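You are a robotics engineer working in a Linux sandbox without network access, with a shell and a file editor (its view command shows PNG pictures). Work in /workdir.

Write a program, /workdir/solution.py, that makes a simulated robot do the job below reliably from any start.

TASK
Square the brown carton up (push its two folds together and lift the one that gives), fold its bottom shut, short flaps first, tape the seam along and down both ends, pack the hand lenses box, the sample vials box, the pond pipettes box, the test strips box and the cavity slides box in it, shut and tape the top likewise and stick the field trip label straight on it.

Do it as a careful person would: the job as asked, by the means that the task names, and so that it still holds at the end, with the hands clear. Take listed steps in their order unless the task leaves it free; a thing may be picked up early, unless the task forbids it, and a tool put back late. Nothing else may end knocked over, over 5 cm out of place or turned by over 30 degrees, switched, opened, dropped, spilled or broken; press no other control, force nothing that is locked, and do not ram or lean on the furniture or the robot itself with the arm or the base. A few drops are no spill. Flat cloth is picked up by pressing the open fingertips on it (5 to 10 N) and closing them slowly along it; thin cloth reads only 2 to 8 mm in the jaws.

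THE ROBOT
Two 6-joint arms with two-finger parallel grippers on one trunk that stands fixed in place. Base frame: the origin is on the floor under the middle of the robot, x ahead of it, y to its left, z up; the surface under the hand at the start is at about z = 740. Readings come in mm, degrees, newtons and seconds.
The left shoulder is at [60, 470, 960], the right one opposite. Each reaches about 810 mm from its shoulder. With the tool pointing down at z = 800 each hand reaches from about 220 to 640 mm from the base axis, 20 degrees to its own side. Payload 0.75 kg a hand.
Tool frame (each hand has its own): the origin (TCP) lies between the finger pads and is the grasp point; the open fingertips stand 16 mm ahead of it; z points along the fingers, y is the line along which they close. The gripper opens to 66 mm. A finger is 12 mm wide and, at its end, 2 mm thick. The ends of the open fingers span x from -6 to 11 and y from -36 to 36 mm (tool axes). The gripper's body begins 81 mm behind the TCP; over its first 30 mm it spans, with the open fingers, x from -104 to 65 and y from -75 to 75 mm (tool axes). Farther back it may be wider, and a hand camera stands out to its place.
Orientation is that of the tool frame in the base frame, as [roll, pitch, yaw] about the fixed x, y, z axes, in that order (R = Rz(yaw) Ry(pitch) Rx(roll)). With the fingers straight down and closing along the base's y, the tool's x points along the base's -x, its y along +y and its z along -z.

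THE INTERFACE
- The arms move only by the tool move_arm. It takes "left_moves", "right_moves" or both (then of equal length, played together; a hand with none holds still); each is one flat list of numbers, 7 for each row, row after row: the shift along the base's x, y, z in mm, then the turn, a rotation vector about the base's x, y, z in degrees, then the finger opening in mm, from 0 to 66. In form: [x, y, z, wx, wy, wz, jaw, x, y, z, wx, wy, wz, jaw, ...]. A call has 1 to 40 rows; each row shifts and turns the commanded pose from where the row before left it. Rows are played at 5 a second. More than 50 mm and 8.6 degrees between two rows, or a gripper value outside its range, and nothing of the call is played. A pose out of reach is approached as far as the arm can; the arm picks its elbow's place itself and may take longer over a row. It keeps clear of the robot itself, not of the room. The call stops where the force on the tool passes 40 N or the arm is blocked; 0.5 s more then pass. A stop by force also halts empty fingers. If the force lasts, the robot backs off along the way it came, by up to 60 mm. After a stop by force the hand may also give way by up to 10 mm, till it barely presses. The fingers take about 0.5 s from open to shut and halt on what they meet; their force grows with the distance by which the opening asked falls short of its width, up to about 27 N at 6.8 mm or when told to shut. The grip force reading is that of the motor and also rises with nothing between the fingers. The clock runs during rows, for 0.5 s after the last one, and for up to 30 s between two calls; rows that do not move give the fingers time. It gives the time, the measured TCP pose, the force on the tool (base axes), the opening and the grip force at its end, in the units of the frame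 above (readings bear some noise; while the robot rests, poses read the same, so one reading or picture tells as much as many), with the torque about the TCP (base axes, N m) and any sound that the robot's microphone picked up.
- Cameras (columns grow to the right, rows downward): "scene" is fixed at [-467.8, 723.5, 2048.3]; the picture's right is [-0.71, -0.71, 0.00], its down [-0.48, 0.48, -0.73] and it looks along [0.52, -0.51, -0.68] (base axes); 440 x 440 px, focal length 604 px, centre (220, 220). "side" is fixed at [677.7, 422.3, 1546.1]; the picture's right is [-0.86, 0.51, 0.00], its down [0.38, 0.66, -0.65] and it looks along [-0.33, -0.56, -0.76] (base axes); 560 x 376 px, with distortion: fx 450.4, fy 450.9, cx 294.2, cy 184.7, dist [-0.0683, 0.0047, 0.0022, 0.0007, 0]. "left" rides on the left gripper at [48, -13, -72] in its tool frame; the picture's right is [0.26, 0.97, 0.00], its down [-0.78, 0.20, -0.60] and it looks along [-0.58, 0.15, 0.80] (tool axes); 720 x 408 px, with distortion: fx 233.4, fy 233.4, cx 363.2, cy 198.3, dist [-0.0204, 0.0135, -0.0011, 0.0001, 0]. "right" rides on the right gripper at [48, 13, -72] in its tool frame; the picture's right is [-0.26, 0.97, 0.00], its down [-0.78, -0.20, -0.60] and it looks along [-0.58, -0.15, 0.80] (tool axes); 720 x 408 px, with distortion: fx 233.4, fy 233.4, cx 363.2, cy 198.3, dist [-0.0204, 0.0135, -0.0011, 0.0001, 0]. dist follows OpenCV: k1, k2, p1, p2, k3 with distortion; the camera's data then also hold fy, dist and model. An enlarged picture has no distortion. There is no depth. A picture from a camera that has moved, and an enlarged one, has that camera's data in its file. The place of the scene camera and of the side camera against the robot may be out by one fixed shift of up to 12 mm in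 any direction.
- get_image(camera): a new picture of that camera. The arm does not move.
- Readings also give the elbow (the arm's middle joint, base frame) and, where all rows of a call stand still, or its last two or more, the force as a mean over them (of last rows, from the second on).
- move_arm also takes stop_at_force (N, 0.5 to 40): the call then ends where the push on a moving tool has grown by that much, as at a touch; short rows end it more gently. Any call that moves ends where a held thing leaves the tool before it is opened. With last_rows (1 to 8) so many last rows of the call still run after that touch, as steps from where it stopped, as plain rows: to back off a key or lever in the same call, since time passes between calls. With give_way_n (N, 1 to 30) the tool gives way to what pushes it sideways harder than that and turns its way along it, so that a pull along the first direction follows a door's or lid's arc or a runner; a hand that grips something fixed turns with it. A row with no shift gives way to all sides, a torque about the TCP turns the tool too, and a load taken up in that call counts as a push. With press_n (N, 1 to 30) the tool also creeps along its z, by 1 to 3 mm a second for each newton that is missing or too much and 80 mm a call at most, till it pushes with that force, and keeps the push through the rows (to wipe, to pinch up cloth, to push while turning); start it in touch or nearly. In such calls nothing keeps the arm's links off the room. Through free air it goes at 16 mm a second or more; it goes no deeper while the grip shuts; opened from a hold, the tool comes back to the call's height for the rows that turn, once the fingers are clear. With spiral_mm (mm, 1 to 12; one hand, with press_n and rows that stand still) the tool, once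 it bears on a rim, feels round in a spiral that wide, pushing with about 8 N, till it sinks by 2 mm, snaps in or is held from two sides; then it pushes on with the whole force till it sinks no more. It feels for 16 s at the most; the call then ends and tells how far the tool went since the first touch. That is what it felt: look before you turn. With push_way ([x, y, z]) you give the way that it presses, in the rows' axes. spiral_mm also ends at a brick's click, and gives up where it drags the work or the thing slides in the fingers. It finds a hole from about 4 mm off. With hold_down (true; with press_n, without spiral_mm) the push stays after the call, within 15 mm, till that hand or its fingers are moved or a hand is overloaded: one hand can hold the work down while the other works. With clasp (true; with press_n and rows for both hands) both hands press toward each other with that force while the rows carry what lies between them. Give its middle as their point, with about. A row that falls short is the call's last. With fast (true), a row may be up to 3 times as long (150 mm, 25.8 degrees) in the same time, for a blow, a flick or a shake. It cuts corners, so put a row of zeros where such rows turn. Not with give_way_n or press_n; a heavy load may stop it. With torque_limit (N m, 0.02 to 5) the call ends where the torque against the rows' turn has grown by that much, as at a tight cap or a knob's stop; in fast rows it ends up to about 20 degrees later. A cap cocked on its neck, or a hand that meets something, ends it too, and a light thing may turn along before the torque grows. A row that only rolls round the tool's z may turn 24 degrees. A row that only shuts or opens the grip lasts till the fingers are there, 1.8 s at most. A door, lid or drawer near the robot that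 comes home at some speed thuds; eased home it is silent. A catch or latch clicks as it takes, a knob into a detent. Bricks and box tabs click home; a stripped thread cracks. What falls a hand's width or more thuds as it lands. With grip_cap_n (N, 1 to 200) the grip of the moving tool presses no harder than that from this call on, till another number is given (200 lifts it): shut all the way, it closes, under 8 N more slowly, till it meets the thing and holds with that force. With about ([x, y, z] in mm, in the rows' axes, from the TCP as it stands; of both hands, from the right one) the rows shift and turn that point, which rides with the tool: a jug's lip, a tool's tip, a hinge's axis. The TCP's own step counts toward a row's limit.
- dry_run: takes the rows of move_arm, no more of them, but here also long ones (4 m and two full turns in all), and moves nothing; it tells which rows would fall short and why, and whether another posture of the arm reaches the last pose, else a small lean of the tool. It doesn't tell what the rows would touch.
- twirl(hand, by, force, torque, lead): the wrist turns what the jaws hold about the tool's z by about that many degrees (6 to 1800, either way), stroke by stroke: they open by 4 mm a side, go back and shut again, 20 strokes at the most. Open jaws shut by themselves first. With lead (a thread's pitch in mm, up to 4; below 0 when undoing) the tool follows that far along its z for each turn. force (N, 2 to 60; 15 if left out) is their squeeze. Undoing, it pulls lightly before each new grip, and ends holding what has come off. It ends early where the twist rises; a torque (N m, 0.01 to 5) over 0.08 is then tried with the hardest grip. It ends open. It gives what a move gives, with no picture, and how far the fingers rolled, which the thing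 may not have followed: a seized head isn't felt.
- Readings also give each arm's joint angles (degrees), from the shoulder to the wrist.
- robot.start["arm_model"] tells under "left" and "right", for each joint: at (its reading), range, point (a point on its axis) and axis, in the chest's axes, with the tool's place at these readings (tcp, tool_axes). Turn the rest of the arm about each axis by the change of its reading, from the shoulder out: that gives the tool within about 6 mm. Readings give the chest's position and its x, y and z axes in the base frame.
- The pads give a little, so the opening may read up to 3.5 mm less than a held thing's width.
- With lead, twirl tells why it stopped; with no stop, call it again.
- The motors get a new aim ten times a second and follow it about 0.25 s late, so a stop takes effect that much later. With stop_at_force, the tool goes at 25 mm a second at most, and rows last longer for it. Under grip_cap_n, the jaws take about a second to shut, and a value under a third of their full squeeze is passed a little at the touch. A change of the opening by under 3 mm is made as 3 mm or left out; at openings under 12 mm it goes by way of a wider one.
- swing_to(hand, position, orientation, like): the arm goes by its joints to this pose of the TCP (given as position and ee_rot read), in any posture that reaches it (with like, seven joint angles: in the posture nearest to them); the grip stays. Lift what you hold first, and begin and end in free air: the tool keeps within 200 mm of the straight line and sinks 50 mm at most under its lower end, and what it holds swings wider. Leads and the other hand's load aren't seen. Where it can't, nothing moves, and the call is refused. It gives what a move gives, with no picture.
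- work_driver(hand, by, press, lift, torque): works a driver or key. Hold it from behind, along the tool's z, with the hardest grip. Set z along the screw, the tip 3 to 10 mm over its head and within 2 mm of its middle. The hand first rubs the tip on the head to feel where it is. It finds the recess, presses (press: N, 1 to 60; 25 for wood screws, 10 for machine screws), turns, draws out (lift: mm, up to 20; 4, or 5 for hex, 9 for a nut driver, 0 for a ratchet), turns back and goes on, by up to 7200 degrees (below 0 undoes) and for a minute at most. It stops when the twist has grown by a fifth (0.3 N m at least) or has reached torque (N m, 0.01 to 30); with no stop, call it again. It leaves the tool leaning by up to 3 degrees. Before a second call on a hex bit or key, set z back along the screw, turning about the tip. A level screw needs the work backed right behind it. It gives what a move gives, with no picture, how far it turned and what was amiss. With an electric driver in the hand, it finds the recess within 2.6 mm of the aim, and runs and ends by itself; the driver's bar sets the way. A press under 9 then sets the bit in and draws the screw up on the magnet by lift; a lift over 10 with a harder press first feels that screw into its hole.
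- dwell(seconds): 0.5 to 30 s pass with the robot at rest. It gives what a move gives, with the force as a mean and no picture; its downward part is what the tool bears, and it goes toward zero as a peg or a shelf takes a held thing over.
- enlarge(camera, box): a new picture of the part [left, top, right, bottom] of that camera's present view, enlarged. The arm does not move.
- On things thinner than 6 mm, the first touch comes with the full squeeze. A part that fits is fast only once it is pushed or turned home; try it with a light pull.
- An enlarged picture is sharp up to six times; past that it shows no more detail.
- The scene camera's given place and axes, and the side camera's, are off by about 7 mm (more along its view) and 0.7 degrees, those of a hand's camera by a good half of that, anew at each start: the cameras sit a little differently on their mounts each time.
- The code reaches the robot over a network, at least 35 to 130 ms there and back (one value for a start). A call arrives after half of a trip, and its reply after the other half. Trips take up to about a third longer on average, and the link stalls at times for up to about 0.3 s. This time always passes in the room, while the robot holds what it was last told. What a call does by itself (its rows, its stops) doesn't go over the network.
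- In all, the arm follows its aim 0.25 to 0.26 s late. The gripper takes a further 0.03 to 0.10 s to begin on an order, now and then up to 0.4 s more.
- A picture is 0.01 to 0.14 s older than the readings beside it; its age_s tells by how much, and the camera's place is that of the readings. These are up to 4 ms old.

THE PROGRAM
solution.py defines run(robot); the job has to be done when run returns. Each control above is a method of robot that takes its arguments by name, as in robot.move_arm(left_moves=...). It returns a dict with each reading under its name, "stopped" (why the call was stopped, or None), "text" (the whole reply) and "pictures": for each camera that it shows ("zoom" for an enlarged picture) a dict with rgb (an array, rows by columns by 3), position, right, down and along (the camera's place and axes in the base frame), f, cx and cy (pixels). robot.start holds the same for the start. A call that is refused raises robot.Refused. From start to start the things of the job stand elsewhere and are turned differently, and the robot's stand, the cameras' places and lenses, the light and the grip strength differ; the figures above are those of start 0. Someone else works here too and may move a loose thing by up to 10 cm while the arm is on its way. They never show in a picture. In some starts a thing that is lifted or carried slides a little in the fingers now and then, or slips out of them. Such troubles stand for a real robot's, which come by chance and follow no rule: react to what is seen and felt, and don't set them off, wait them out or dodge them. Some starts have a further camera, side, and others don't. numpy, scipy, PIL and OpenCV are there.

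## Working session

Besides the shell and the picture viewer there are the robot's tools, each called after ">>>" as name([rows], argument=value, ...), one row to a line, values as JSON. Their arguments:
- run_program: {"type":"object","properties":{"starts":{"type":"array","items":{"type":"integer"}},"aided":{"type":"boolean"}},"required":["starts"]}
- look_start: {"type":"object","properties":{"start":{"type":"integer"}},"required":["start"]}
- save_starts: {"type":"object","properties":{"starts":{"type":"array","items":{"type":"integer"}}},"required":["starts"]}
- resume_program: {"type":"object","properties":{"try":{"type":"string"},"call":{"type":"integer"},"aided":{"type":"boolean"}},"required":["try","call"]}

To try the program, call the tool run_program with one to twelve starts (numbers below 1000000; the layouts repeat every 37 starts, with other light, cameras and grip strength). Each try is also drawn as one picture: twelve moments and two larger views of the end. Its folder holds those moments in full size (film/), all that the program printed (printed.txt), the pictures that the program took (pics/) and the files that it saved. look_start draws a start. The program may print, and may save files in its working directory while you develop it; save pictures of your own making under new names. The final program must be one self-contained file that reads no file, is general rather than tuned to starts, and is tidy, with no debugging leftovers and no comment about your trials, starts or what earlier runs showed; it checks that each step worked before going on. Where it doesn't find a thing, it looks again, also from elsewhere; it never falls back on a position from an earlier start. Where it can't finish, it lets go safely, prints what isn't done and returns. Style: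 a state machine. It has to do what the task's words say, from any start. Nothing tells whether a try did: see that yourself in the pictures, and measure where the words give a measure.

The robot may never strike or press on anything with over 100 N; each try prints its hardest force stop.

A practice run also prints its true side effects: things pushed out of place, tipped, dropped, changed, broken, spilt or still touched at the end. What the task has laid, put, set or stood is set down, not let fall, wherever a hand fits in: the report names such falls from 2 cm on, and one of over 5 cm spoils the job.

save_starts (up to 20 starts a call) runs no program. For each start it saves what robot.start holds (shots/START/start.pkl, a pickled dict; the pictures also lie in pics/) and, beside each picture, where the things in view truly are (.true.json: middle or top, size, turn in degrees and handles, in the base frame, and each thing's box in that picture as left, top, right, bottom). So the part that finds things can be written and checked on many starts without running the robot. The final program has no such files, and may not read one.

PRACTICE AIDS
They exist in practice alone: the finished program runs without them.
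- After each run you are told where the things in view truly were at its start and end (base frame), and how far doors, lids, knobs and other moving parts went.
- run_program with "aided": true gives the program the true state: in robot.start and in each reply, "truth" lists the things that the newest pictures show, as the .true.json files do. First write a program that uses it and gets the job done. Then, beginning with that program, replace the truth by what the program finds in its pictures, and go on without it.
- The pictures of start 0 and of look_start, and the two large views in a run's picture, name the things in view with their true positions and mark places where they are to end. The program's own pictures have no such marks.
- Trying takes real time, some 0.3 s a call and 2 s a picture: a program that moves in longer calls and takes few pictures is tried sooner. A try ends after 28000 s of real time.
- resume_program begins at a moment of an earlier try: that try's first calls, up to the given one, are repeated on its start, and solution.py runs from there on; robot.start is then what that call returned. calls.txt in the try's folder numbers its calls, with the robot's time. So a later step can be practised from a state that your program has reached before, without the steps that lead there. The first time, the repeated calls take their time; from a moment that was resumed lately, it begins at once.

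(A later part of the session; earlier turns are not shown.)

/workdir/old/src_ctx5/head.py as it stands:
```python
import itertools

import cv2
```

```bash
cd /workdir && cat src/head.py src/kin.py src/rig.py
```

```text
"""Sets up a carton, packs five boxes in it, tapes it shut and labels it."""
import collections
import contextlib
import itertools
import re

import cv2
import numpy as np
from scipy.spatial.transform import Rotation

X, Y, Z = np.eye(3)
SIDE = {"left": -1.0, "right": 1.0}
SHOULDER = {"left": np.array([60.0, 470.0, 960.0]), "right": np.array([60.0, -470.0, 960.0])}
UPPER_ARM, FOREARM, HAND = np.array([59.55, 0.0, 300.0]), 300.0, 199.8
JOINT_LOW = np.array([-175.0, -104.0, 2.0, -175.0, -105.0, -175.0])
JOINT_HIGH = np.array([175.0, 70.0, 178.0, 175.0, 126.0, 175.0])


def vec(*values):
    return np.array(values, float)


def unit(v):
    return np.asarray(v, float) / np.linalg.norm(v)


def rot(axis, degrees):
    return from_rotvec(unit(axis) * degrees)


def rotvec(matrix):
    return np.degrees(Rotation.from_matrix(matrix).as_rotvec())


def from_rotvec(degrees):
    return cv2.Rodrigues(np.radians(np.asarray(degrees, float)))[0]


def pose(matrix=None, position=(0, 0, 0)):
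    T = np.eye(4)
    if matrix is not None:
        T[:3, :3] = matrix
    T[:3, 3] = position
    return T


def apply(T, points):
    return np.asarray(points, float) @ T[:3, :3].T + T[:3, 3]


def inverse(T):
    return pose(T[:3, :3].T, -T[:3, :3].T @ T[:3, 3])


def frame(z, x=None, y=None):
    """Axes with the given z and with x (or y) as near as can be to the given one."""
    z = unit(z)
    if x is None:
        x = np.cross(y, z)
    x = unit(x - z * np.dot(x, z))
    return np.column_stack([x, np.cross(z, x), z])


def heading(yaw, dip=0.0):
    a, d = np.radians(yaw), np.radians(dip)
    return vec(np.cos(a) * np.cos(d), np.sin(a) * np.cos(d), -np.sin(d))


def wrap(degrees, period=360.0):
    return (degrees + period / 2) % period - period / 2


def forward(hand, q):
    """Tool pose, elbow and wrist for six joint angles."""
    s = SIDE[hand]
    R = rot(Z, s * q[0]) @ rot(Y, q[1])
    elbow = SHOULDER[hand] + R @ UPPER_ARM
    R = R @ rot(Y, q[2])
    wrist = elbow + R[:, 2] * FOREARM
    R = R @ rot(Z, s * q[3]) @ rot(Y, q[4]) @ rot(Z, s * q[5])
    return pose(R, wrist + R[:, 2] * HAND), elbow, wrist


def postures(hand, T):
    """The joint angles, elbow up, that give this tool pose, whatever the joints' ranges."""
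    s = SIDE[hand]
    w = T[:3, 3] - T[:3, 2] * HAND - SHOULDER[hand]
    upper, span = np.linalg.norm(UPPER_ARM), np.linalg.norm(w)
    c = (span ** 2 - upper ** 2 - FOREARM ** 2) / (2 * upper * FOREARM)
    if abs(c) >= 1:
        return []
    bend = np.arccos(c)
    offset = np.arctan2(UPPER_ARM[0], UPPER_ARM[2])
    lean = np.arctan2(np.hypot(w[0], w[1]), w[2]) - np.arctan2(FOREARM * np.sin(bend), upper + FOREARM * c)
    q0, q1, q2 = np.degrees([np.arctan2(w[1], w[0]), lean - offset, bend + offset])
    M = (rot(Z, q0) @ rot(Y, q1 + q2)).T @ T[:3, :3]
    found = []
    for k in (1, -1):
        q4 = np.degrees(np.arctan2(k * np.hypot(M[0, 2], M[1, 2]), M[2, 2]))
        q3 = np.degrees(np.arctan2(k * M[1, 2], k * M[0, 2]))
        q5 = np.degrees(np.arctan2(k * M[2, 1], -k * M[2, 0]))
        found.append(vec(s * q0, q1, q2, s * q3, q4, s * q5))
    return found


def joint_margin(q):
    return min(np.min(q - JOINT_LOW), np.min(JOINT_HIGH - q), q[2] - 26.0, q[4] - 6.0)


def nearest_posture(hand, T, like):
    """The joint angles for T that go on from the angles `like`, or None if T is too far."""
    found = [like + wrap(q - like) for q in postures(hand, T)]
    return min(found, key=lambda q: np.abs(q - like).sum()) if found else None


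def blend(A, B, t):
    turn = from_rotvec(rotvec(B[:3, :3] @ A[:3, :3].T) * t)
    return pose(turn @ A[:3, :3], A[:3, 3] * (1 - t) + B[:3, 3] * t)


def gap(A, B):
    """Distance (mm) and angle (degrees) between two poses."""
    return np.linalg.norm(B[:3, 3] - A[:3, 3]), np.linalg.norm(rotvec(B[:3, :3] @ A[:3, :3].T))


def shifted(T, by):
    return pose(T[:3, :3], T[:3, 3] + by)


def aimed(yaw, dip=90.0, roll=0.0):
    """Tool axes that head `yaw` and dip below level; with no roll the hand camera is underneath."""
    return frame(heading(yaw, dip), x=-heading(yaw, dip - 90)) @ rot(Z, roll)


def placed(axes, point, at):
    """The pose with these axes that has its own `point` at the place `at`."""
    return pose(axes, np.asarray(at, float) - axes @ np.asarray(point, float))


def yaw_of(T):
    return np.degrees(np.arctan2(T[1, 0], T[0, 0]))


def bearing(hand, point):
    """The heading from a shoulder to a point."""
    x, y = point[:2] - SHOULDER[hand][:2]
    return np.degrees(np.arctan2(y, x))


def follow(hand, poses, q):
    """Joint angles through a list of poses, going on from q; None if one is too far."""
    track = []
    for T in poses:
        q = nearest_posture(hand, T, q)
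        if q is None:
            return None
        track.append(q)
    return track


def best_posture(hand, poses):
    """The joint angles for the first of these poses, and the degrees that the joints keep to spare through all."""
    fine = poses[:1] + [blend(A, B, t) for A, B in zip(poses, poses[1:]) for t in (0.5, 1.0)]
    found = postures(hand, poses[0])
    track = follow(hand, fine, found[0]) if found else None
    return (found[0], min(map(joint_margin, track))) if track else (None, -np.inf)


def sag(hand, q):
    """How far each joint hangs below its command under the arm's own weight (degrees)."""
    T, elbow, wrist = forward(hand, q)
    s, top = SIDE[hand], SHOULDER[hand]
    across, forearm = rot(Z, s * q[0])[:, 1], unit(wrist - elbow)
    masses = [(0.8, top + 0.7 * (elbow - top)), (0.73, elbow + 187 * forearm), (0.67, wrist + 82 * T[:3, 2])]

    def torque(axis, point, first):
        return sum(axis @ np.cross(at - point, -0.00981 * mass * Z) for mass, at in masses[first:])

    pitch = rot(forearm, s * q[3]) @ across
    return vec(0, 0.13 * torque(across, top, 0), 0.14 * torque(across, elbow, 1),
               0.7 * torque(s * forearm, wrist, 2), 0.2 * torque(pitch, wrist, 2), 0)


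GIVE = vec(0.72, 0.21, 0.18, 0.7, 0.3, 1.0)


def loaded(hand, T, *pushes):
    """The pose to command so that the soft arm stands at T while it exerts these forces, each at its point."""
    found = postures(hand, T)
    if not found:
        return T
    q = found[0]
    nudged = [forward(hand, q + d)[0] @ inverse(T) for d in np.eye(6) * 0.01]
    torques = sum(np.array([np.dot(apply(N, point) - point, force) for N in nudged]) for force, point in pushes)
    return forward(hand, q + GIVE * np.degrees(torques) / 10)[0]


HANDS = ("left", "right")
OPEN, SHUT = 66.0, 0.0
TIP = 16.0
TABLE = 740.0
LONGEST_ROW = 47.0, 8.2
FRICTION = vec(0.14, 0.75, 0.35, 0.22, 0.2, 0.17)


class Trouble(Exception):
    """A step has not worked."""


class Arm:
    """One arm: what its motors read, and where it truly is once its offsets are known."""

    def __init__(self, hand, reply):
        self.hand = hand
        self.offsets = np.zeros(6)
        self.mount = np.eye(4)
        self.jaw = OPEN
        self.update(reply)
        self.restart()

    def update(self, reply):
        turn = Rotation.from_euler("xyz", reply[self.hand + "_ee_rot"], degrees=True).as_matrix()
        self.read = pose(turn, reply[self.hand + "_position"])
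        rough = np.delete(np.array(reply[self.hand + "_joint angles"], float), 2)
        fine = nearest_posture(self.hand, self.read, rough)
        self.read_joints = fine if fine is not None and np.abs(fine - rough).max() < 0.3 else rough
        self.force = np.array(reply[self.hand + "_force"], float)
        self.width = reply[self.hand + "_grip_width"]
        self.squeeze = reply[self.hand + "_gripper_force"]

    def restart(self):
        """Takes the place where the arm stands as its command."""
        self.lead = np.zeros(6)
        self.aim = self.read_joints.copy()
        self.sent = self.aim - sag(self.hand, self.aim)
        self.told = forward(self.hand, self.sent)[0]

    def row_to(self, q):
        """The row that takes the command to these joint angles, rounded as the robot rounds it."""
        T = forward(self.hand, q)[0]
        shift, turn = (T - self.told)[:3, 3].round(1), rotvec(T[:3, :3] @ self.told[:3, :3].T).round(2)
        self.sent, self.told = q, pose(from_rotvec(turn) @ self.told[:3, :3], self.told[:3, 3] + shift)
        return [*shift.tolist(), *turn.tolist(), self.jaw]

    @property
    def joints(self):
        return self.read_joints + self.offsets

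    @property
    def pose(self):
        return forward(self.hand, self.joints)[0]

    @property
    def goal_joints(self):
        return self.aim + self.offsets

    @property
    def goal(self):
        return forward(self.hand, self.goal_joints)[0]


class Rig:
    """The robot, moved in true poses."""

    def __init__(self, robot):
        self.robot = robot
        self.arms = {hand: Arm(hand, robot.start) for hand in HANDS}
        self.left, self.right = self.arms["left"], self.arms["right"]
        self.sounds = []

    def call(self, name, **arguments):
        try:
            reply = getattr(self.robot, name)(**arguments)
        except self.robot.Refused as refusal:
            raise Trouble(f"a call was refused: {refusal}") from None
        if "left_position" in reply:
            for arm in self.arms.values():
                arm.update(reply)
        self.sounds += re.findall("[a-z]+", str(reply.get("heard", "")))
        return reply

    def play(self, tracks, **options):
        """Plays lists of joint angles, as the motors count them."""
        arms, rows = [self.arms[hand] for hand in tracks], []
        last = np.array([arm.sent for arm in arms])
        for ends in map(np.array, zip(*tracks.values())):
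            gaps = [gap(forward(hand, a)[0], forward(hand, b)[0]) for hand, a, b in zip(tracks, last, ends)]
            rows += list(np.linspace(last, ends, 2 + int(np.max(np.array(gaps) / LONGEST_ROW)))[1:])
            last = ends
        for first in range(0, len(rows), 40):
            moves = {hand + "_moves": [] for hand in tracks}
            for row in rows[first:first + 40]:
                for arm, q in zip(arms, row):
                    moves[arm.hand + "_moves"] += arm.row_to(q)
            reply = self.call("move_arm", **moves, **options)
            why = reply["stopped"] or next((str(v) for key, v in reply.items() if "out of reach" in key), None)
            if why:
                for arm in arms:
                    arm.restart()
                raise Trouble(f"a move fell short: {why}")

    def drive(self, tracks, hold=0, **options):
        """Plays lists of true joint angles, each joint commanded ahead by what its friction costs."""
        sent = {}
        for hand, track in tracks.items():
            arm, rows = self.arms[hand], []
            last = arm.goal_joints
            for q in track + [track[-1]] * hold:
                arm.lead = np.clip(arm.lead + 2 * (q - last), -FRICTION, FRICTION)
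                arm.aim, last = q - arm.offsets, q
                rows.append(arm.aim - sag(hand, q) + arm.lead)
            sent[hand] = rows
        self.play(sent, **options)

    def move(self, left=None, right=None, step=30.0, turn=6.0, jaw=None, hold=0, **options):
        """Straight moves through a pose or a list of poses for each hand, in steps of so many mm and degrees a row."""
        paths = {hand: [p] if isinstance(p, np.ndarray) else list(p)
                 for hand, p in zip(HANDS, (left, right)) if p is not None}
        for hand, opening in (jaw or {}).items():
            self.arms[hand].jaw = float(opening)
            paths.setdefault(hand, [self.arms[hand].goal])
        tracks = {hand: [self.arms[hand].goal_joints] for hand in paths}
        at = {hand: self.arms[hand].goal for hand in paths}
        for leg in range(max(len(path) for path in paths.values())):
            to = {hand: path[min(leg, len(path) - 1)] for hand, path in paths.items()}
            gaps = np.array([gap(at[hand], to[hand]) for hand in paths]) / (step, turn)
            count = max(1, int(np.ceil(gaps.max() - 1e-6)))
            for hand, track in tracks.items():
                for k in range(1, count + 1):
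                    q = nearest_posture(hand, blend(at[hand], to[hand], k / count), track[-1])
                    if q is None or np.any(q < JOINT_LOW - 3) or np.any(q > JOINT_HIGH + 3):
                        raise Trouble(f"the {hand} arm cannot reach {to[hand][:3, 3].round()}")
                    track.append(q)
            at = to
        self.drive({hand: track[1:] for hand, track in tracks.items()}, hold, **options)

    def sweep(self, ways, hold=0):
        """Moves arms by their joints through lists of true postures."""
        tracks = {hand: [self.arms[hand].goal_joints] for hand in ways}
        for ends in zip(*ways.values()):
            count = 1.0
            for (hand, track), end in zip(tracks.items(), ends):
                poses = [forward(hand, q)[0] for q in np.linspace(track[-1], end, 13)]
                gaps = np.array([gap(A, B) for A, B in zip(poses, poses[1:])]) / (38.0, 6.5)
                count = max(count, 12 * gaps.max(), np.abs(end - track[-1]).max() / 9.0)
            for track, end in zip(tracks.values(), ends):
                track += list(np.linspace(track[-1], end, int(np.ceil(count)) + 1)[1:])
        self.drive({hand: track[1:] for hand, track in tracks.items()}, hold)

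    def settle(self, *hands, tries=2, within=1.0):
        """Works off what the hands still lack of their goals."""
        for _ in range(tries):
            tracks = {}
            for hand in hands:
                arm = self.arms[hand]
                if gap(arm.pose, arm.goal)[0] > within:
                    lack = np.clip(arm.goal_joints - arm.joints, -1.5, 1.5)
                    arm.lead = arm.lead + lack
                    tracks[hand] = [arm.sent + lack]
            if not tracks:
                return
            self.play(tracks)

    def grip(self, hand, opening, rows=3, **options):
        arm = self.arms[hand]
        arm.jaw = float(opening)
        self.play({hand: [arm.sent] * rows}, **options)
        return arm.width

    def look(self, camera, box=None):
        if box is None:
            picture = self.call("get_image", camera=camera)["pictures"][camera]
        else:
            picture = self.call("enlarge", camera=camera, box=[int(v) for v in box])["pictures"]["zoom"]
        return View(picture, self.arms.get(camera))
```

```bash
cd /workdir && cat src/view.py src/room.py src/model.py src/moves.py
```

```text
class View:
    """A picture and the place of its camera."""

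    def __init__(self, picture, arm=None):
        self.rgb = np.ascontiguousarray(picture["rgb"])
        self.height, self.width = self.rgb.shape[:2]
        self.f, self.centre = float(picture["f"]), vec(picture["cx"], picture["cy"])
        self.dist = np.array(picture.get("dist", np.zeros(5)), float)
        axes = np.column_stack([picture["right"], picture["down"], picture["along"]])
        self.place = pose(Rotation.from_matrix(axes).as_matrix(), picture["position"])
        self.hand = arm.hand if arm else None
        self.cast, self.paints, self.doubt = np.zeros(2), {}, 0.8 if arm else 1.5
        if arm:
            self.read_joints, self.jaw = arm.read_joints.copy(), arm.width
            self.on_tool = inverse(arm.read) @ self.place
            self.correct(arm.offsets, arm.mount)

    def correct(self, offsets, mount):
        self.tool = forward(self.hand, self.read_joints + offsets)[0]
        self.place = self.tool @ self.on_tool @ mount

    @property
    def eye(self):
        return self.place[:3, 3]

    def project(self, points):
        """Pixels of these points; those behind the camera land far outside the picture."""
        c = (np.asarray(points, float) - self.eye) @ self.place[:3, :3]
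        n = c[..., :2] / np.maximum(c[..., 2:], 1.0)
        u, v = n[..., 0], n[..., 1]
        r = np.minimum(u * u + v * v, 6.0)
        k1, k2, p1, p2 = self.dist[:4]
        g = 1 + k1 * r + k2 * r * r
        n = np.stack([u * g + 2 * p1 * u * v + p2 * (r + 2 * u * u), v * g + p1 * (r + 2 * v * v) + 2 * p2 * u * v], -1)
        return np.where(c[..., 2:] > 1.0, n * self.f + self.centre - PIXEL_MIDDLE, -1e4)

    def local_rays(self, pixels):
        n = (np.asarray(pixels, float).reshape(-1, 2) + PIXEL_MIDDLE - self.centre) / self.f
        n = cv2.undistortPoints(n[:, None], np.eye(3), self.dist)[:, 0]
        rays = np.column_stack([n, np.ones(len(n))])
        return rays / np.linalg.norm(rays, axis=1, keepdims=True)

    def rays(self, pixels):
        return self.local_rays(pixels) @ self.place[:3, :3].T

    def at_height(self, pixels, z):
        rays = self.rays(pixels)
        return self.eye + rays * ((z - self.eye[2]) / rays[:, 2])[:, None]

    def sees(self, pixels, border=1):
        u, v = pixels[..., 0], pixels[..., 1]
        return (u >= border) & (v >= border) & (u <= self.width - 1 - border) & (v <= self.height - 1 - border)


PIXEL_MIDDLE = 0.5


def sample(image, pixels):
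    """Bilinear values of an image at an array of pixels."""
    flat = np.asarray(pixels, np.float32).reshape(-1, 2)
    padded = np.zeros((-(-len(flat) // 1024) * 1024 or 1024, 2), np.float32)
    padded[:len(flat)] = flat
    grid = padded.reshape(-1, 1024, 2)
    values = cv2.remap(image, grid[..., 0], grid[..., 1], cv2.INTER_LINEAR, borderMode=cv2.BORDER_REPLICATE)
    return values.reshape(-1, *image.shape[2:])[:len(flat)].reshape(*np.shape(pixels)[:-1], *image.shape[2:])


def match_views(views):
    """Rays of the same spots in pairs of hand pictures: the two views' numbers and the two rays."""
    sift = cv2.SIFT_create(1500, contrastThreshold=0.015)
    spots = []
    for view in views:
        own = [v.rgb.mean(2) for v in views if v.hand == view.hand]
        fingers = (np.percentile(own, 85, axis=0) < 125).astype(np.uint8)
        free = 255 * (1 - cv2.dilate(fingers, np.ones((15, 15), np.uint8)))
        points, looks = sift.detectAndCompute(cv2.cvtColor(view.rgb, cv2.COLOR_RGB2GRAY), free)
        if len(points) < 12:
            spots.append(None)
            continue
        spots.append((view.local_rays([p.pt for p in points]), np.sqrt(looks / looks.sum(1, keepdims=True))))
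    pairs = []
    for i, j in itertools.combinations(range(len(views)), 2):
        if spots[i] is None or spots[j] is None:
            continue
        likeness = spots[i][1] @ spots[j][1].T
        rows, best = np.arange(len(likeness)), likeness.argmax(1)
        second, first = np.partition(likeness, -2, axis=1)[:, -2:].T
        keep = (1 - first < 0.64 * (1 - second)) & (likeness.argmax(0)[best] == rows)
        a, b = spots[i][0][keep], spots[j][0][best[keep]]
        across = np.cross(a @ views[i].place[:3, :3].T, b @ views[j].place[:3, :3].T)
        keep = np.abs(across @ unit(views[i].eye - views[j].eye)) < 0.2
        a, b = a[keep], b[keep]
        if len(a) < 12:
            continue
        _, keep = cv2.findEssentialMat(a[:, :2] / a[:, 2:], b[:, :2] / b[:, 2:], np.eye(3), cv2.RANSAC, 0.999, 1 / 233)
        if keep is not None and keep.sum() >= 12:
            keep = np.flatnonzero(keep)[:120]
            pairs.append((np.full(len(keep), i), np.full(len(keep), j), a[keep], b[keep]))
    if not pairs:
        raise Trouble("the hand cameras show nothing to calibrate on")
    return [np.concatenate(part) for part in zip(*pairs)]


def calibrate(rig, views):
    """Finds each arm's joint offsets and camera mount, as those that make its pictures agree."""
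    first, second, rays_a, rays_b = match_views(views)
    spread = np.tile([2, 0.6, 0.6, 3, 3, 3, 0.3, 0.3, 0.3, 3, 3, 3], 2)

    def adopt(p):
        for arm, values in zip(rig.arms.values(), p.reshape(2, 12)):
            arm.offsets, arm.mount = values[:6].copy(), pose(from_rotvec(values[6:9]), values[9:])
        for view in views:
            view.correct(rig.arms[view.hand].offsets, rig.arms[view.hand].mount)

    def misses(p):
        adopt(p)
        places = np.array([view.place for view in views])
        a = np.einsum("nij,nj->ni", places[first, :3, :3], rays_a)
        b = np.einsum("nij,nj->ni", places[second, :3, :3], rays_b)
        base = places[first, :3, 3] - places[second, :3, 3]
        ca, cb = np.cross(base, a), np.cross(base, b)
        return views[0].f * (ca * b).sum(1) / np.sqrt((ca * ca).sum(1) + (cb * cb).sum(1))

    p = np.zeros(24)
    for scale in (20, 10, 10, 5, 3, 2, 1, 1, 0.6, 0.6, 0.5):
        r = misses(p)
        weight = (1 + (r / scale) ** 2) ** -0.75 / max(scale, 1.5)
        J = np.column_stack([(misses(p + d) - r) / 1e-3 * weight for d in np.eye(24) * 1e-3])
        p -= np.linalg.solve(J.T @ J + np.diag(spread ** -2.0), J.T @ (r * weight) + p / spread ** 2)
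    return np.abs(misses(p))


def block(T, low, high):
    """An obstacle: the box between two corners in the frame T."""
    low, high = np.asarray(low, float), np.asarray(high, float)
    return inverse(T @ pose(None, (low + high) / 2)), (high - low) / 2


def skin(low, high, spacing=30.0):
    """Points on the faces of a box."""
    axes = [np.linspace(a, b, int(np.ceil((b - a) / spacing)) + 1) for a, b in zip(low, high)]
    points = np.array(list(itertools.product(*axes)))
    return points[(np.isclose(points, low) | np.isclose(points, high)).any(1)]


def distances(points, blocks):
    """The distance from each point to the nearest obstacle; below zero inside one."""
    into, half = map(np.array, zip(*blocks))
    d = np.abs(into[:, :3, :3] @ points.T + into[:, :3, 3:]) - half[..., None]
    return (np.sqrt((np.maximum(d, 0) ** 2).sum(1)) + np.minimum(d.max(1), 0)).min(0)


def clearance(points, blocks):
    return distances(points, blocks).min()


HAND_PARTS = [((-35, -70, -105), (35, 70, -72)), ((35, -30, -85), (65, 30, -58)),
              ((-110, -25, -135), (-55, 25, -92)), ((-35, -35, -230), (35, 35, -105))]
HAND_SKIN = np.vstack([skin(*part, spacing=24.0) for part in HAND_PARTS])
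FIXTURES = [block(np.eye(4), (-500, -1200, 0), (1200, 1200, TABLE)),
            block(np.eye(4), (-300, -700, 0), (183, 700, 842))]


def hand_skin(jaw):
    """Points on a hand, in its tool frame."""
    depth = np.array([0.0, 12.0, 25.0, 45.0, 70.0])
    fingers = [(x, side * y, TIP - d) for d in depth for side in (-1, 1)
               for x in (-0.38 * d, 10 + 0.3 * d) for y in (jaw / 2, jaw / 2 + 1 + min(0.44 * d, 27))]
    return np.vstack([fingers, HAND_SKIN])


def forearm(hand, q):
    _, elbow, wrist = forward(hand, q)
    return pose(frame(wrist - elbow, x=np.cross(Z, wrist - SHOULDER[hand])), elbow)


FOREARM_PART = (-28, -28, -30), (28, 28, FOREARM)
FOREARM_SKIN = skin(*FOREARM_PART, spacing=60.0)


def arm_skin(hand, q, on_tool):
    return np.vstack([apply(forward(hand, q)[0], on_tool), apply(forearm(hand, q), FOREARM_SKIN)])


def arm_blocks(hand, q, jaw):
    T = forward(hand, q)[0]
    fingers = (-20, -jaw / 2 - 20, -72), (28, jaw / 2 + 20, TIP)
    return [block(T, *part) for part in HAND_PARTS + [fingers]] + [block(forearm(hand, q), *FOREARM_PART)]


def find_way(hand, start, end, on_tool, blocks):
    """Postures to pass through from one to another so that the arm keeps clear of the obstacles."""
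    def spare(q):
        return clearance(arm_skin(hand, q, on_tool), blocks)

    def raised(q, by):
        return np.clip(q - vec(0, by, 0, 0, 0, 0), JOINT_LOW + 20, JOINT_HIGH)

    def worst(way):
        least = np.inf
        for a, b in zip(way, way[1:]):
            count = 2 + int(np.abs((b - a) * (1, 1, 0.8, 0.5, 0.5, 0.25)).max() / 4)
            least = min(least, *map(spare, np.linspace(a, b, count)[1:]))
        return least

    needed = min(20.0, spare(start) - 2, spare(end) - 2)
    ways = [[start, end]]
    for by in (10, 22, 36):
        ways += [[start, raised((start + end) / 2, by), end], [start, raised(start, by), raised(end, by), end]]
    ways += [[start, raised(start, by), raised(PARKED[hand], by), raised(end, by), end] for by in (0, 15, 30)]
    scores = []
    for way in ways:
        scores.append(worst(way))
        if scores[-1] >= needed:
            return way[1:]
    if max(scores) < min(needed, 5.0):
        raise Trouble(f"the {hand} hand has no free way")
    return ways[int(np.argmax(scores))][1:]


PARKED = {"left": vec(15, -30, 115, 0, 80, 0), "right": vec(-5, -30, 115, 0, 80, 0)}
SURVEY = {"left": [(61, 41, 41, 0, 86, 1), (47, 35, 52, 4, 96, 57), (50, -2, 98, -3, 80, 41), (70, 5, 105, -45, 70, -8),
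                   (54, 6, 102, -19, 44, -85), (19, 2, 96, -9, 79, -110), (29, 3, 90, -3, 91, -31), (21, 10, 98, 51, 100, 2),
                   (41, 10, 99, 23, 67, -32), (35, 28, 64, 30, 100, -11)],
          "right": [(-18, -9, 112, -1, 82, -8), (1, 2, 95, -4, 85, -59), (35, -1, 111, -37, 36, -90), (50, 10, 95, -45, 80, -45),
                    (44, -21, 140, -5, 26, 8), (37, -15, 110, -2, 81, 27), (47, 26, 63, 3, 100, 18), (47, 29, 64, 0, 87, 107),
                    (33, 14, 97, 37, 71, 70), (10, 7, 101, 50, 81, 85)]}


WALL, FLAP, CARD = 91.0, 70.0, 4.0
LONG, SHORT = 210.0, 140.0
BOXES = {"hand lenses": vec(86, 52, 32), "sample vials": vec(80, 54, 34), "pond pipettes": vec(104, 38, 28),
         "test strips": vec(78, 40, 26), "cavity slides": vec(82, 32, 22)}
PACKING = {"hand lenses": (-41, 0, 6), "sample vials": (30, 0, 6), "pond pipettes": (-1, -4, 39),
           "test strips": (-53, -16, 38), "cavity slides": (48, -16, 40)}
GUN_PARTS = [((-153, -30, -14), (-15, -6, 14)), ((-16, -50, -29), (93, 63, 29)), ((90, -63, -29), (154, -10, 29))]
GUN_SKIN = np.vstack([skin(*part) for part in GUN_PARTS])
GUN_GRIP, GUN_ROLLER, GUN_NOSE = vec(-78, -18, 0), vec(142, -51, 1), vec(154, 0, -29)
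GUN_MASS_AT, GUN_WEIGHT, ROLLER_RADIUS = vec(15, -5, 0), 6.0, 12.0
FINGERTIP = vec(5, 0, 16.5)
PINCH = vec(5, 0, 12)
LABEL_PINCH = vec(0, -38, 0)
MAT = TABLE + 1.0
SIDES = ("front", "right", "back", "left")


class Carton:
    """The carton: u runs along its front wall, v toward its top flaps, w toward its back wall."""

    ROLL = {"lying": 0.0, "bottom up": -90.0, "upright": 90.0}

    def __init__(self, stance, x, y, yaw, opening=90.0, bottom=(0, 0, 0, 0), top=(0, 0, 0, 0)):
        self.stance, self.x, self.y, self.yaw, self.opening = stance, x, y, yaw, opening
        self.flaps = {"bottom": np.array(bottom, float), "top": np.array(top, float)}

    def but(self, **changes):
        return Carton(**{**dict(stance=self.stance, x=self.x, y=self.y, yaw=self.yaw, opening=self.opening),
                         **self.flaps, **changes})

    def with_flaps(self, angles):
        return self.but(**{self.end: angles})

    @property
    def end(self):
        """Which end is the upper one."""
        return "top" if self.stance == "upright" else "bottom"

    @property
    def order(self):
        """Which of the upper flaps are the near, the far, the left and the right one."""
        return [2, 0, 3, 1] if self.stance == "upright" else [0, 2, 3, 1]

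    @property
    def upper(self):
        return dict(zip(("near", "far", "left", "right"), self.flaps[self.end][self.order]))

    def folded(self, **angles):
        """The carton with some of its upper flaps at other angles."""
        return self.with_flaps(np.array(list({**self.upper, **angles}.values()))[np.argsort(self.order)])

    @property
    def pose(self):
        """The frame in the middle of the four walls."""
        height = {"lying": CARD + SHORT / 2 * np.sin(np.radians(self.opening)),
                  "bottom up": WALL / 2 + FLAP + 2, "upright": WALL / 2 + 2}[self.stance]
        return pose(rot(Z, self.yaw) @ rot(X, self.ROLL[self.stance]), (self.x, self.y, MAT + height))

    @property
    def rim(self):
        """The level frame between the hinges of the upper long flaps: x along the seam, y away from the robot."""
        return pose(rot(Z, self.yaw), self.pose[:3, 3] + Z * WALL / 2)

    @property
    def foot(self):
        """The level frame under the middle of the front wall of the lying carton."""
        return pose(rot(Z, self.yaw), vec(self.x, self.y, MAT)) @ pose(None, -X * self.slant[0] / 2)

    @property
    def slant(self):
        return rot(Y, -self.opening) @ X * SHORT

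    def panels(self):
        """Each wall and flap by name, as a frame and two corners of a box in it."""
        corner, C, panels = -(X * LONG + self.slant) / 2, self.pose, {}
        for k, (side, edge) in enumerate(zip(SIDES, (X * LONG, self.slant, -X * LONG, -self.slant))):
            along, half = unit(edge), np.linalg.norm(edge) / 2
            W = C @ pose(np.column_stack([along, Y, np.cross(along, Y)]), corner + edge / 2)
            reach = WALL / 2 - CARD * (k % 2)
            panels[side] = W, (-half, -reach, -CARD), (half, reach, 0)
            for end, sign in (("bottom", -1), ("top", 1)):
                hinge = W @ pose(rot(X, sign * self.flaps[end][k]), (0, sign * reach, -CARD / 2))
                panels[side, end] = (hinge, (3 - half, min(0, sign * FLAP), -CARD / 2),
                                     (half - 3, max(0, sign * FLAP), CARD / 2))
            corner = corner + edge
        return panels

    def corners(self):
        return np.vstack([apply(T, list(itertools.product(*zip(low, high)))) for T, low, high in self.panels().values()])

    def blocks(self):
        """The carton as obstacles: the walls with all between them, and each flap."""
        half = vec(LONG + abs(self.slant[0]), WALL, self.slant[2]) / 2 + (CARD, 0, CARD)
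        flaps = [block(T, np.subtract(low, 2), np.add(high, 2)) for name, (T, low, high) in self.panels().items() if name not in SIDES]
        return [block(self.pose, -half, half)] + flaps


BOX_GRIP_N, FULL_GRIP_N, LABEL_JAW = 12, 200, 22.0


def pushing(hand, T, force, point=FINGERTIP):
    """The command with which the hand stands at T and exerts this force at a point of its tool frame."""
    return loaded(hand, T, (np.asarray(force, float), apply(T, point)))


def on_flat_carton(F, z=0.0, force=0.0):
    """The open right fingertips, upright on the middle of the flat carton whose foot frame is F."""
    return pushing("right", F @ placed(frame(-Z, x=-Y), FINGERTIP, (82, 0, 2 * CARD + 2 + z)), -force * Z)


def chisel(hand, F, u, z, force=(0, 0, 0)):
    """A fingertip set against a fold of the lying carton, whose foot frame is F."""
    axes, tip = (aimed(0, 55, -90), FINGERTIP) if hand == "left" else (aimed(180, 55, 90), FINGERTIP - Y * OPEN / 2)
    return pushing(hand, F @ placed(axes, tip, (u, -25, z)), F[:3, :3] @ force, tip)


def raised_fold(F, angle, push=0.0, bend=0.0, off=0.0):
    """The right fingertip in the fold that gives, at this angle of the end wall, pushing toward the other fold."""
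    out, onward = rot(Y, -angle) @ X, rot(Y, -angle) @ Z
    u, _, z = vec(LONG / 2, 0, CARD) + out * (SHORT + off)
    toward = -unit(X * LONG + out * SHORT) if not bend else -out
    return chisel("right", F, u, z, toward * push + onward * bend)


def clasp(hand, C, grip, dip=0.0, force=0.0, off=0.0):
    """Both fingertips on an end wall of the carton, whose middle frame is C; grip is their place and roll."""
    v, w, roll = grip
    inward = -SIDE[hand] * X
    axes = rot(Z, SIDE[hand] * dip) @ frame(inward, x=Y * roll)
    T = C @ placed(axes, FINGERTIP, vec(0, v, w) - inward * (LONG / 2 + CARD + off))
    return pushing(hand, T, C[:3, :3] @ inward * force)


def on_flap_top(B, angle, radius=50.0):
    """The right jaws round the free edge of the upper left short flap; B is the rim frame."""
    return B @ pose(rot(Y, angle), (-LONG / 2 - 2, 0, -CARD)) @ placed(frame(-Z, x=-Y), FINGERTIP, (0, 0, radius))


def on_left_flap(B, angle, off=0.0, force=0.0):
    """The left fingertips on the outer face of the upper left short flap."""
    flap = rot(Y, angle)
    at = vec(-LONG / 2 - 2, 0, -CARD) + flap @ vec(-2 - off, 0, 46)
    axes = aimed(0, np.interp(angle, [-50, 0, 90], [15, 25, 42]))
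    return pushing("left", B @ placed(axes, FINGERTIP, at), B[:3, :3] @ flap @ X * force)


def wedge(B, u, z, force=(0, 0, 0), w=19.0, lean=5.0):
    """The open right fingers, upright between the short flaps, with the right tip at this place."""
    tip = FINGERTIP - Y * OPEN / 2
    return pushing("right", B @ placed(rot(X, -lean) @ frame(-Z, x=-Y), tip, (u, w, z)), B[:3, :3] @ force, tip)


def on_right_flap(B, angle, w, off=0.0, force=0.0):
    """The right tip of the wedge on the upper right short flap: on its free edge while that leans outward."""
    flap = rot(Y, -angle)
    point = vec(2 + off, 0, FLAP if angle < 0 else FLAP - 16)
    u, _, z = vec(LONG / 2 + 2, 0, -CARD - 18 * (angle < 0)) + flap @ point
    return wedge(B, u, z, rot(Y, -max(angle, 0)) @ X * -force, w)


def on_near_flap(B, angle, off=0.0, force=0.0):
    """The edge of the left fingers on the outer face of the near long flap."""
    flap, edge = rot(X, -angle), FINGERTIP + 5 * X
    at = vec(0, -SHORT / 2 - 2, 0) + flap @ vec(-50, -2 - off, 58)
    return pushing("left", B @ placed(frame(heading(0, 45), x=Y), edge, at), B[:3, :3] @ flap @ Y * force, edge)


def on_long_flap(hand, B, angle, u=84.0, radius=52.0):
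    """The jaws round the side edge of an upper long flap: the left hand's is the near one, the right hand's the far one."""
    hinge = B @ pose(rot(Z, 90 - 90 * SIDE[hand])) @ pose(rot(X, angle), (0, SHORT / 2 + 2, 0))
    return hinge @ placed(aimed(180, 15, 180), FINGERTIP, (u, 0, radius))


def holding_down(B, w, z=0.0, force=(0, 0, 0)):
    """The shut left fingers, lying flat on the shut flaps: across the seam, or beside it."""
    u, yaw, dip = (-2, 70, 22.5) if w > 0 else (-25, 28, 20)
    T = B @ placed(aimed(yaw, dip, 90), FINGERTIP, (u, w, CARD / 2 + 25 - dip + z))
    return pushing("left", T, B[:3, :3] @ force, vec(5, 0, -25))


def gun_in_hand(swing, pitch=0.0, twist=0.0, along=0.0, across=0.0):
    """The gun's pose in the tool frame: with a swing of -90 as it is picked up, with none along the fingers."""
    axes = frame(-Z, x=-X) @ rot(Z, pitch) @ rot(X, twist)
    return pose(rot(Y, 90 + swing), PINCH) @ placed(axes, GUN_GRIP - (along, 0, 12 + across), (0, 0, 0))


def gun_on_seam(B, u, z, rake):
    """The gun with its roller's middle at this place in the plane of the seam and its handle `rake` above level."""
    return B @ placed(frame(Y, x=rot(Y, -rake) @ -X), GUN_ROLLER, (u, 0, z))


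def carrying_gun(G, hold, force=(0, 0, 0)):
    """The command that has the gun at G while its roller exerts this force; the gun gives a little in the jaws."""
    roller, middle, pivot = apply(G, [GUN_ROLLER, GUN_MASS_AT, GUN_GRIP])
    torque = G[:3, 2] @ (np.cross(roller - pivot, -np.asarray(force)) + np.cross(middle - pivot, -GUN_WEIGHT * Z)) / 1000
    pitch = np.sign(torque) * np.interp(abs(torque), [0, 0.55, 0.85, 2.0], [0, 2.0, 5.8, 6.5])
    T = G @ pose(None, GUN_GRIP) @ pose(rot(Z, -pitch)) @ pose(None, -GUN_GRIP) @ inverse(hold)
    return loaded("right", T, (GUN_WEIGHT * Z, middle), (np.asarray(force, float), roller))


def lifting_gun(G, angle):
    """The upright right hand on the handle of the gun that lies at G, raised about its nose by this angle."""
    T = G @ inverse(gun_in_hand(-90))
    pinch = apply(inverse(G) @ T, PINCH)
    return placed(T[:3, :3], PINCH, apply(G @ pose(rot(Y, angle), GUN_NOSE), pinch - GUN_NOSE))


def in_flap(B, side, angle, force=0.0, lift=0.0):
    """A fingertip on the inner face of an upper flap that leans outward by this angle; the hand and its command."""
    hand, out, hinge, axes = {"left": ("left", -X, (-LONG / 2, 0, -CARD), aimed(10, 65)),
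                              "right": ("right", X, (LONG / 2, 0, -CARD), aimed(170, 65)),
                              "near": ("left", -Y, (-25, -SHORT / 2, 0), aimed(35, 58)),
                              "far": ("right", Y, (-25, SHORT / 2, 0), aimed(200, 70))}[side]
    flap = rot(np.cross(Z, out), angle)
    return pushing(hand, B @ placed(axes, FINGERTIP, hinge + flap @ Z * 48 + Z * lift), B[:3, :3] @ flap @ out * force)


def box_grips(size, upright=False):
    """Ways to take a box, the plainest first: the tool in the box's frame before and after the jaws have squared it."""
    def tool(twist, tip, lean, turn):
        axes = rot(Z, twist) @ rot(Y, lean) @ rot(X, tip) @ frame(-Z, x=X) @ rot(Z, turn)
        return placed(axes, FINGERTIP, (0, 0, size[2] / 2 - 14))

    ways = itertools.product((0, -12, 12, -24, 24), (0, -7, 7, -14, 14), (0, -15, 15, -30, 30, -42, 42), (0, 180))
    for twist, tip, lean, turn in sorted(ways, key=lambda w: abs(w[0]) / 6 + abs(w[1]) / 4 + abs(w[2]) / 15):
        if upright and (tip or lean) or size[1] / np.cos(np.radians(twist)) + abs(twist) / 5 > 59:
            continue
        yield tool(twist, tip, lean, turn), tool(0, 0, lean, turn)


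def packed(B, name):
    """The place of a box in the carton whose rim frame is B."""
    u, w, floor = PACKING[name]
    return B @ pose(rot(Z, 90), (u, w, floor - WALL + BOXES[name][2] / 2))


def label_grips():
    """Ways to pinch the label's free end, the plainest first, as the tool in the label's frame."""
    ways = itertools.product((26, 36, 46), (0, 18, -18, 34, -34, 50, -50, 66, -66), (90, -90))
    for dip, swerve, roll in sorted(ways, key=lambda way: way[0] / 8 + abs(way[1]) / 20):
        yield dip, placed(rot(X, -dip) @ aimed(90 + swerve, 0, roll), FINGERTIP, LABEL_PINCH)


def label_place(B, hand, w):
    """Where the label is to lie, with its pinched end toward this hand's side; B is the rim frame."""
    return B @ pose(rot(Z, 90 * SIDE[hand]), (0, w, CARD / 2))


def laying_label(L, grip, height):
    """The hand with the label's pinched end at this height over its place L, and the far end over its own."""
    length = 50 - LABEL_PINCH[1]
    return L @ pose(None, (0, length - np.sqrt(length ** 2 - min(height, 45) ** 2), height)) @ grip


def on_label(hand, L, y, z=0.0, force=0.0, x=0.0):
    """The shut fingers, nearly flat on the label at L, coming from this hand's side."""
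    T = placed(aimed(bearing(hand, L[:3, 3]) + 10 * SIDE[hand], 32, 90), FINGERTIP, apply(L, (x, y, z + 1)))
    return pushing(hand, T, -force * Z)


def lookouts(hand, point):
    """Poses from which a hand's camera has a point in sight beside the fingers."""
    for turn, dip, far in ((0, 60, 260), (30, 80, 260), (-30, 45, 300), (0, 40, 380)):
        yield placed(aimed(bearing(hand, point) + turn, dip), (-40, 0, far), point)


def facing_end_wall(hand, B):
    """The hand with its camera on the end wall of its own side and on the seam."""
    return B @ pose(rot(Z, 90 - 90 * SIDE[hand])) @ placed(aimed(180, 48), (48, 13 * SIDE[hand], -72), (260, 0, 70))
```

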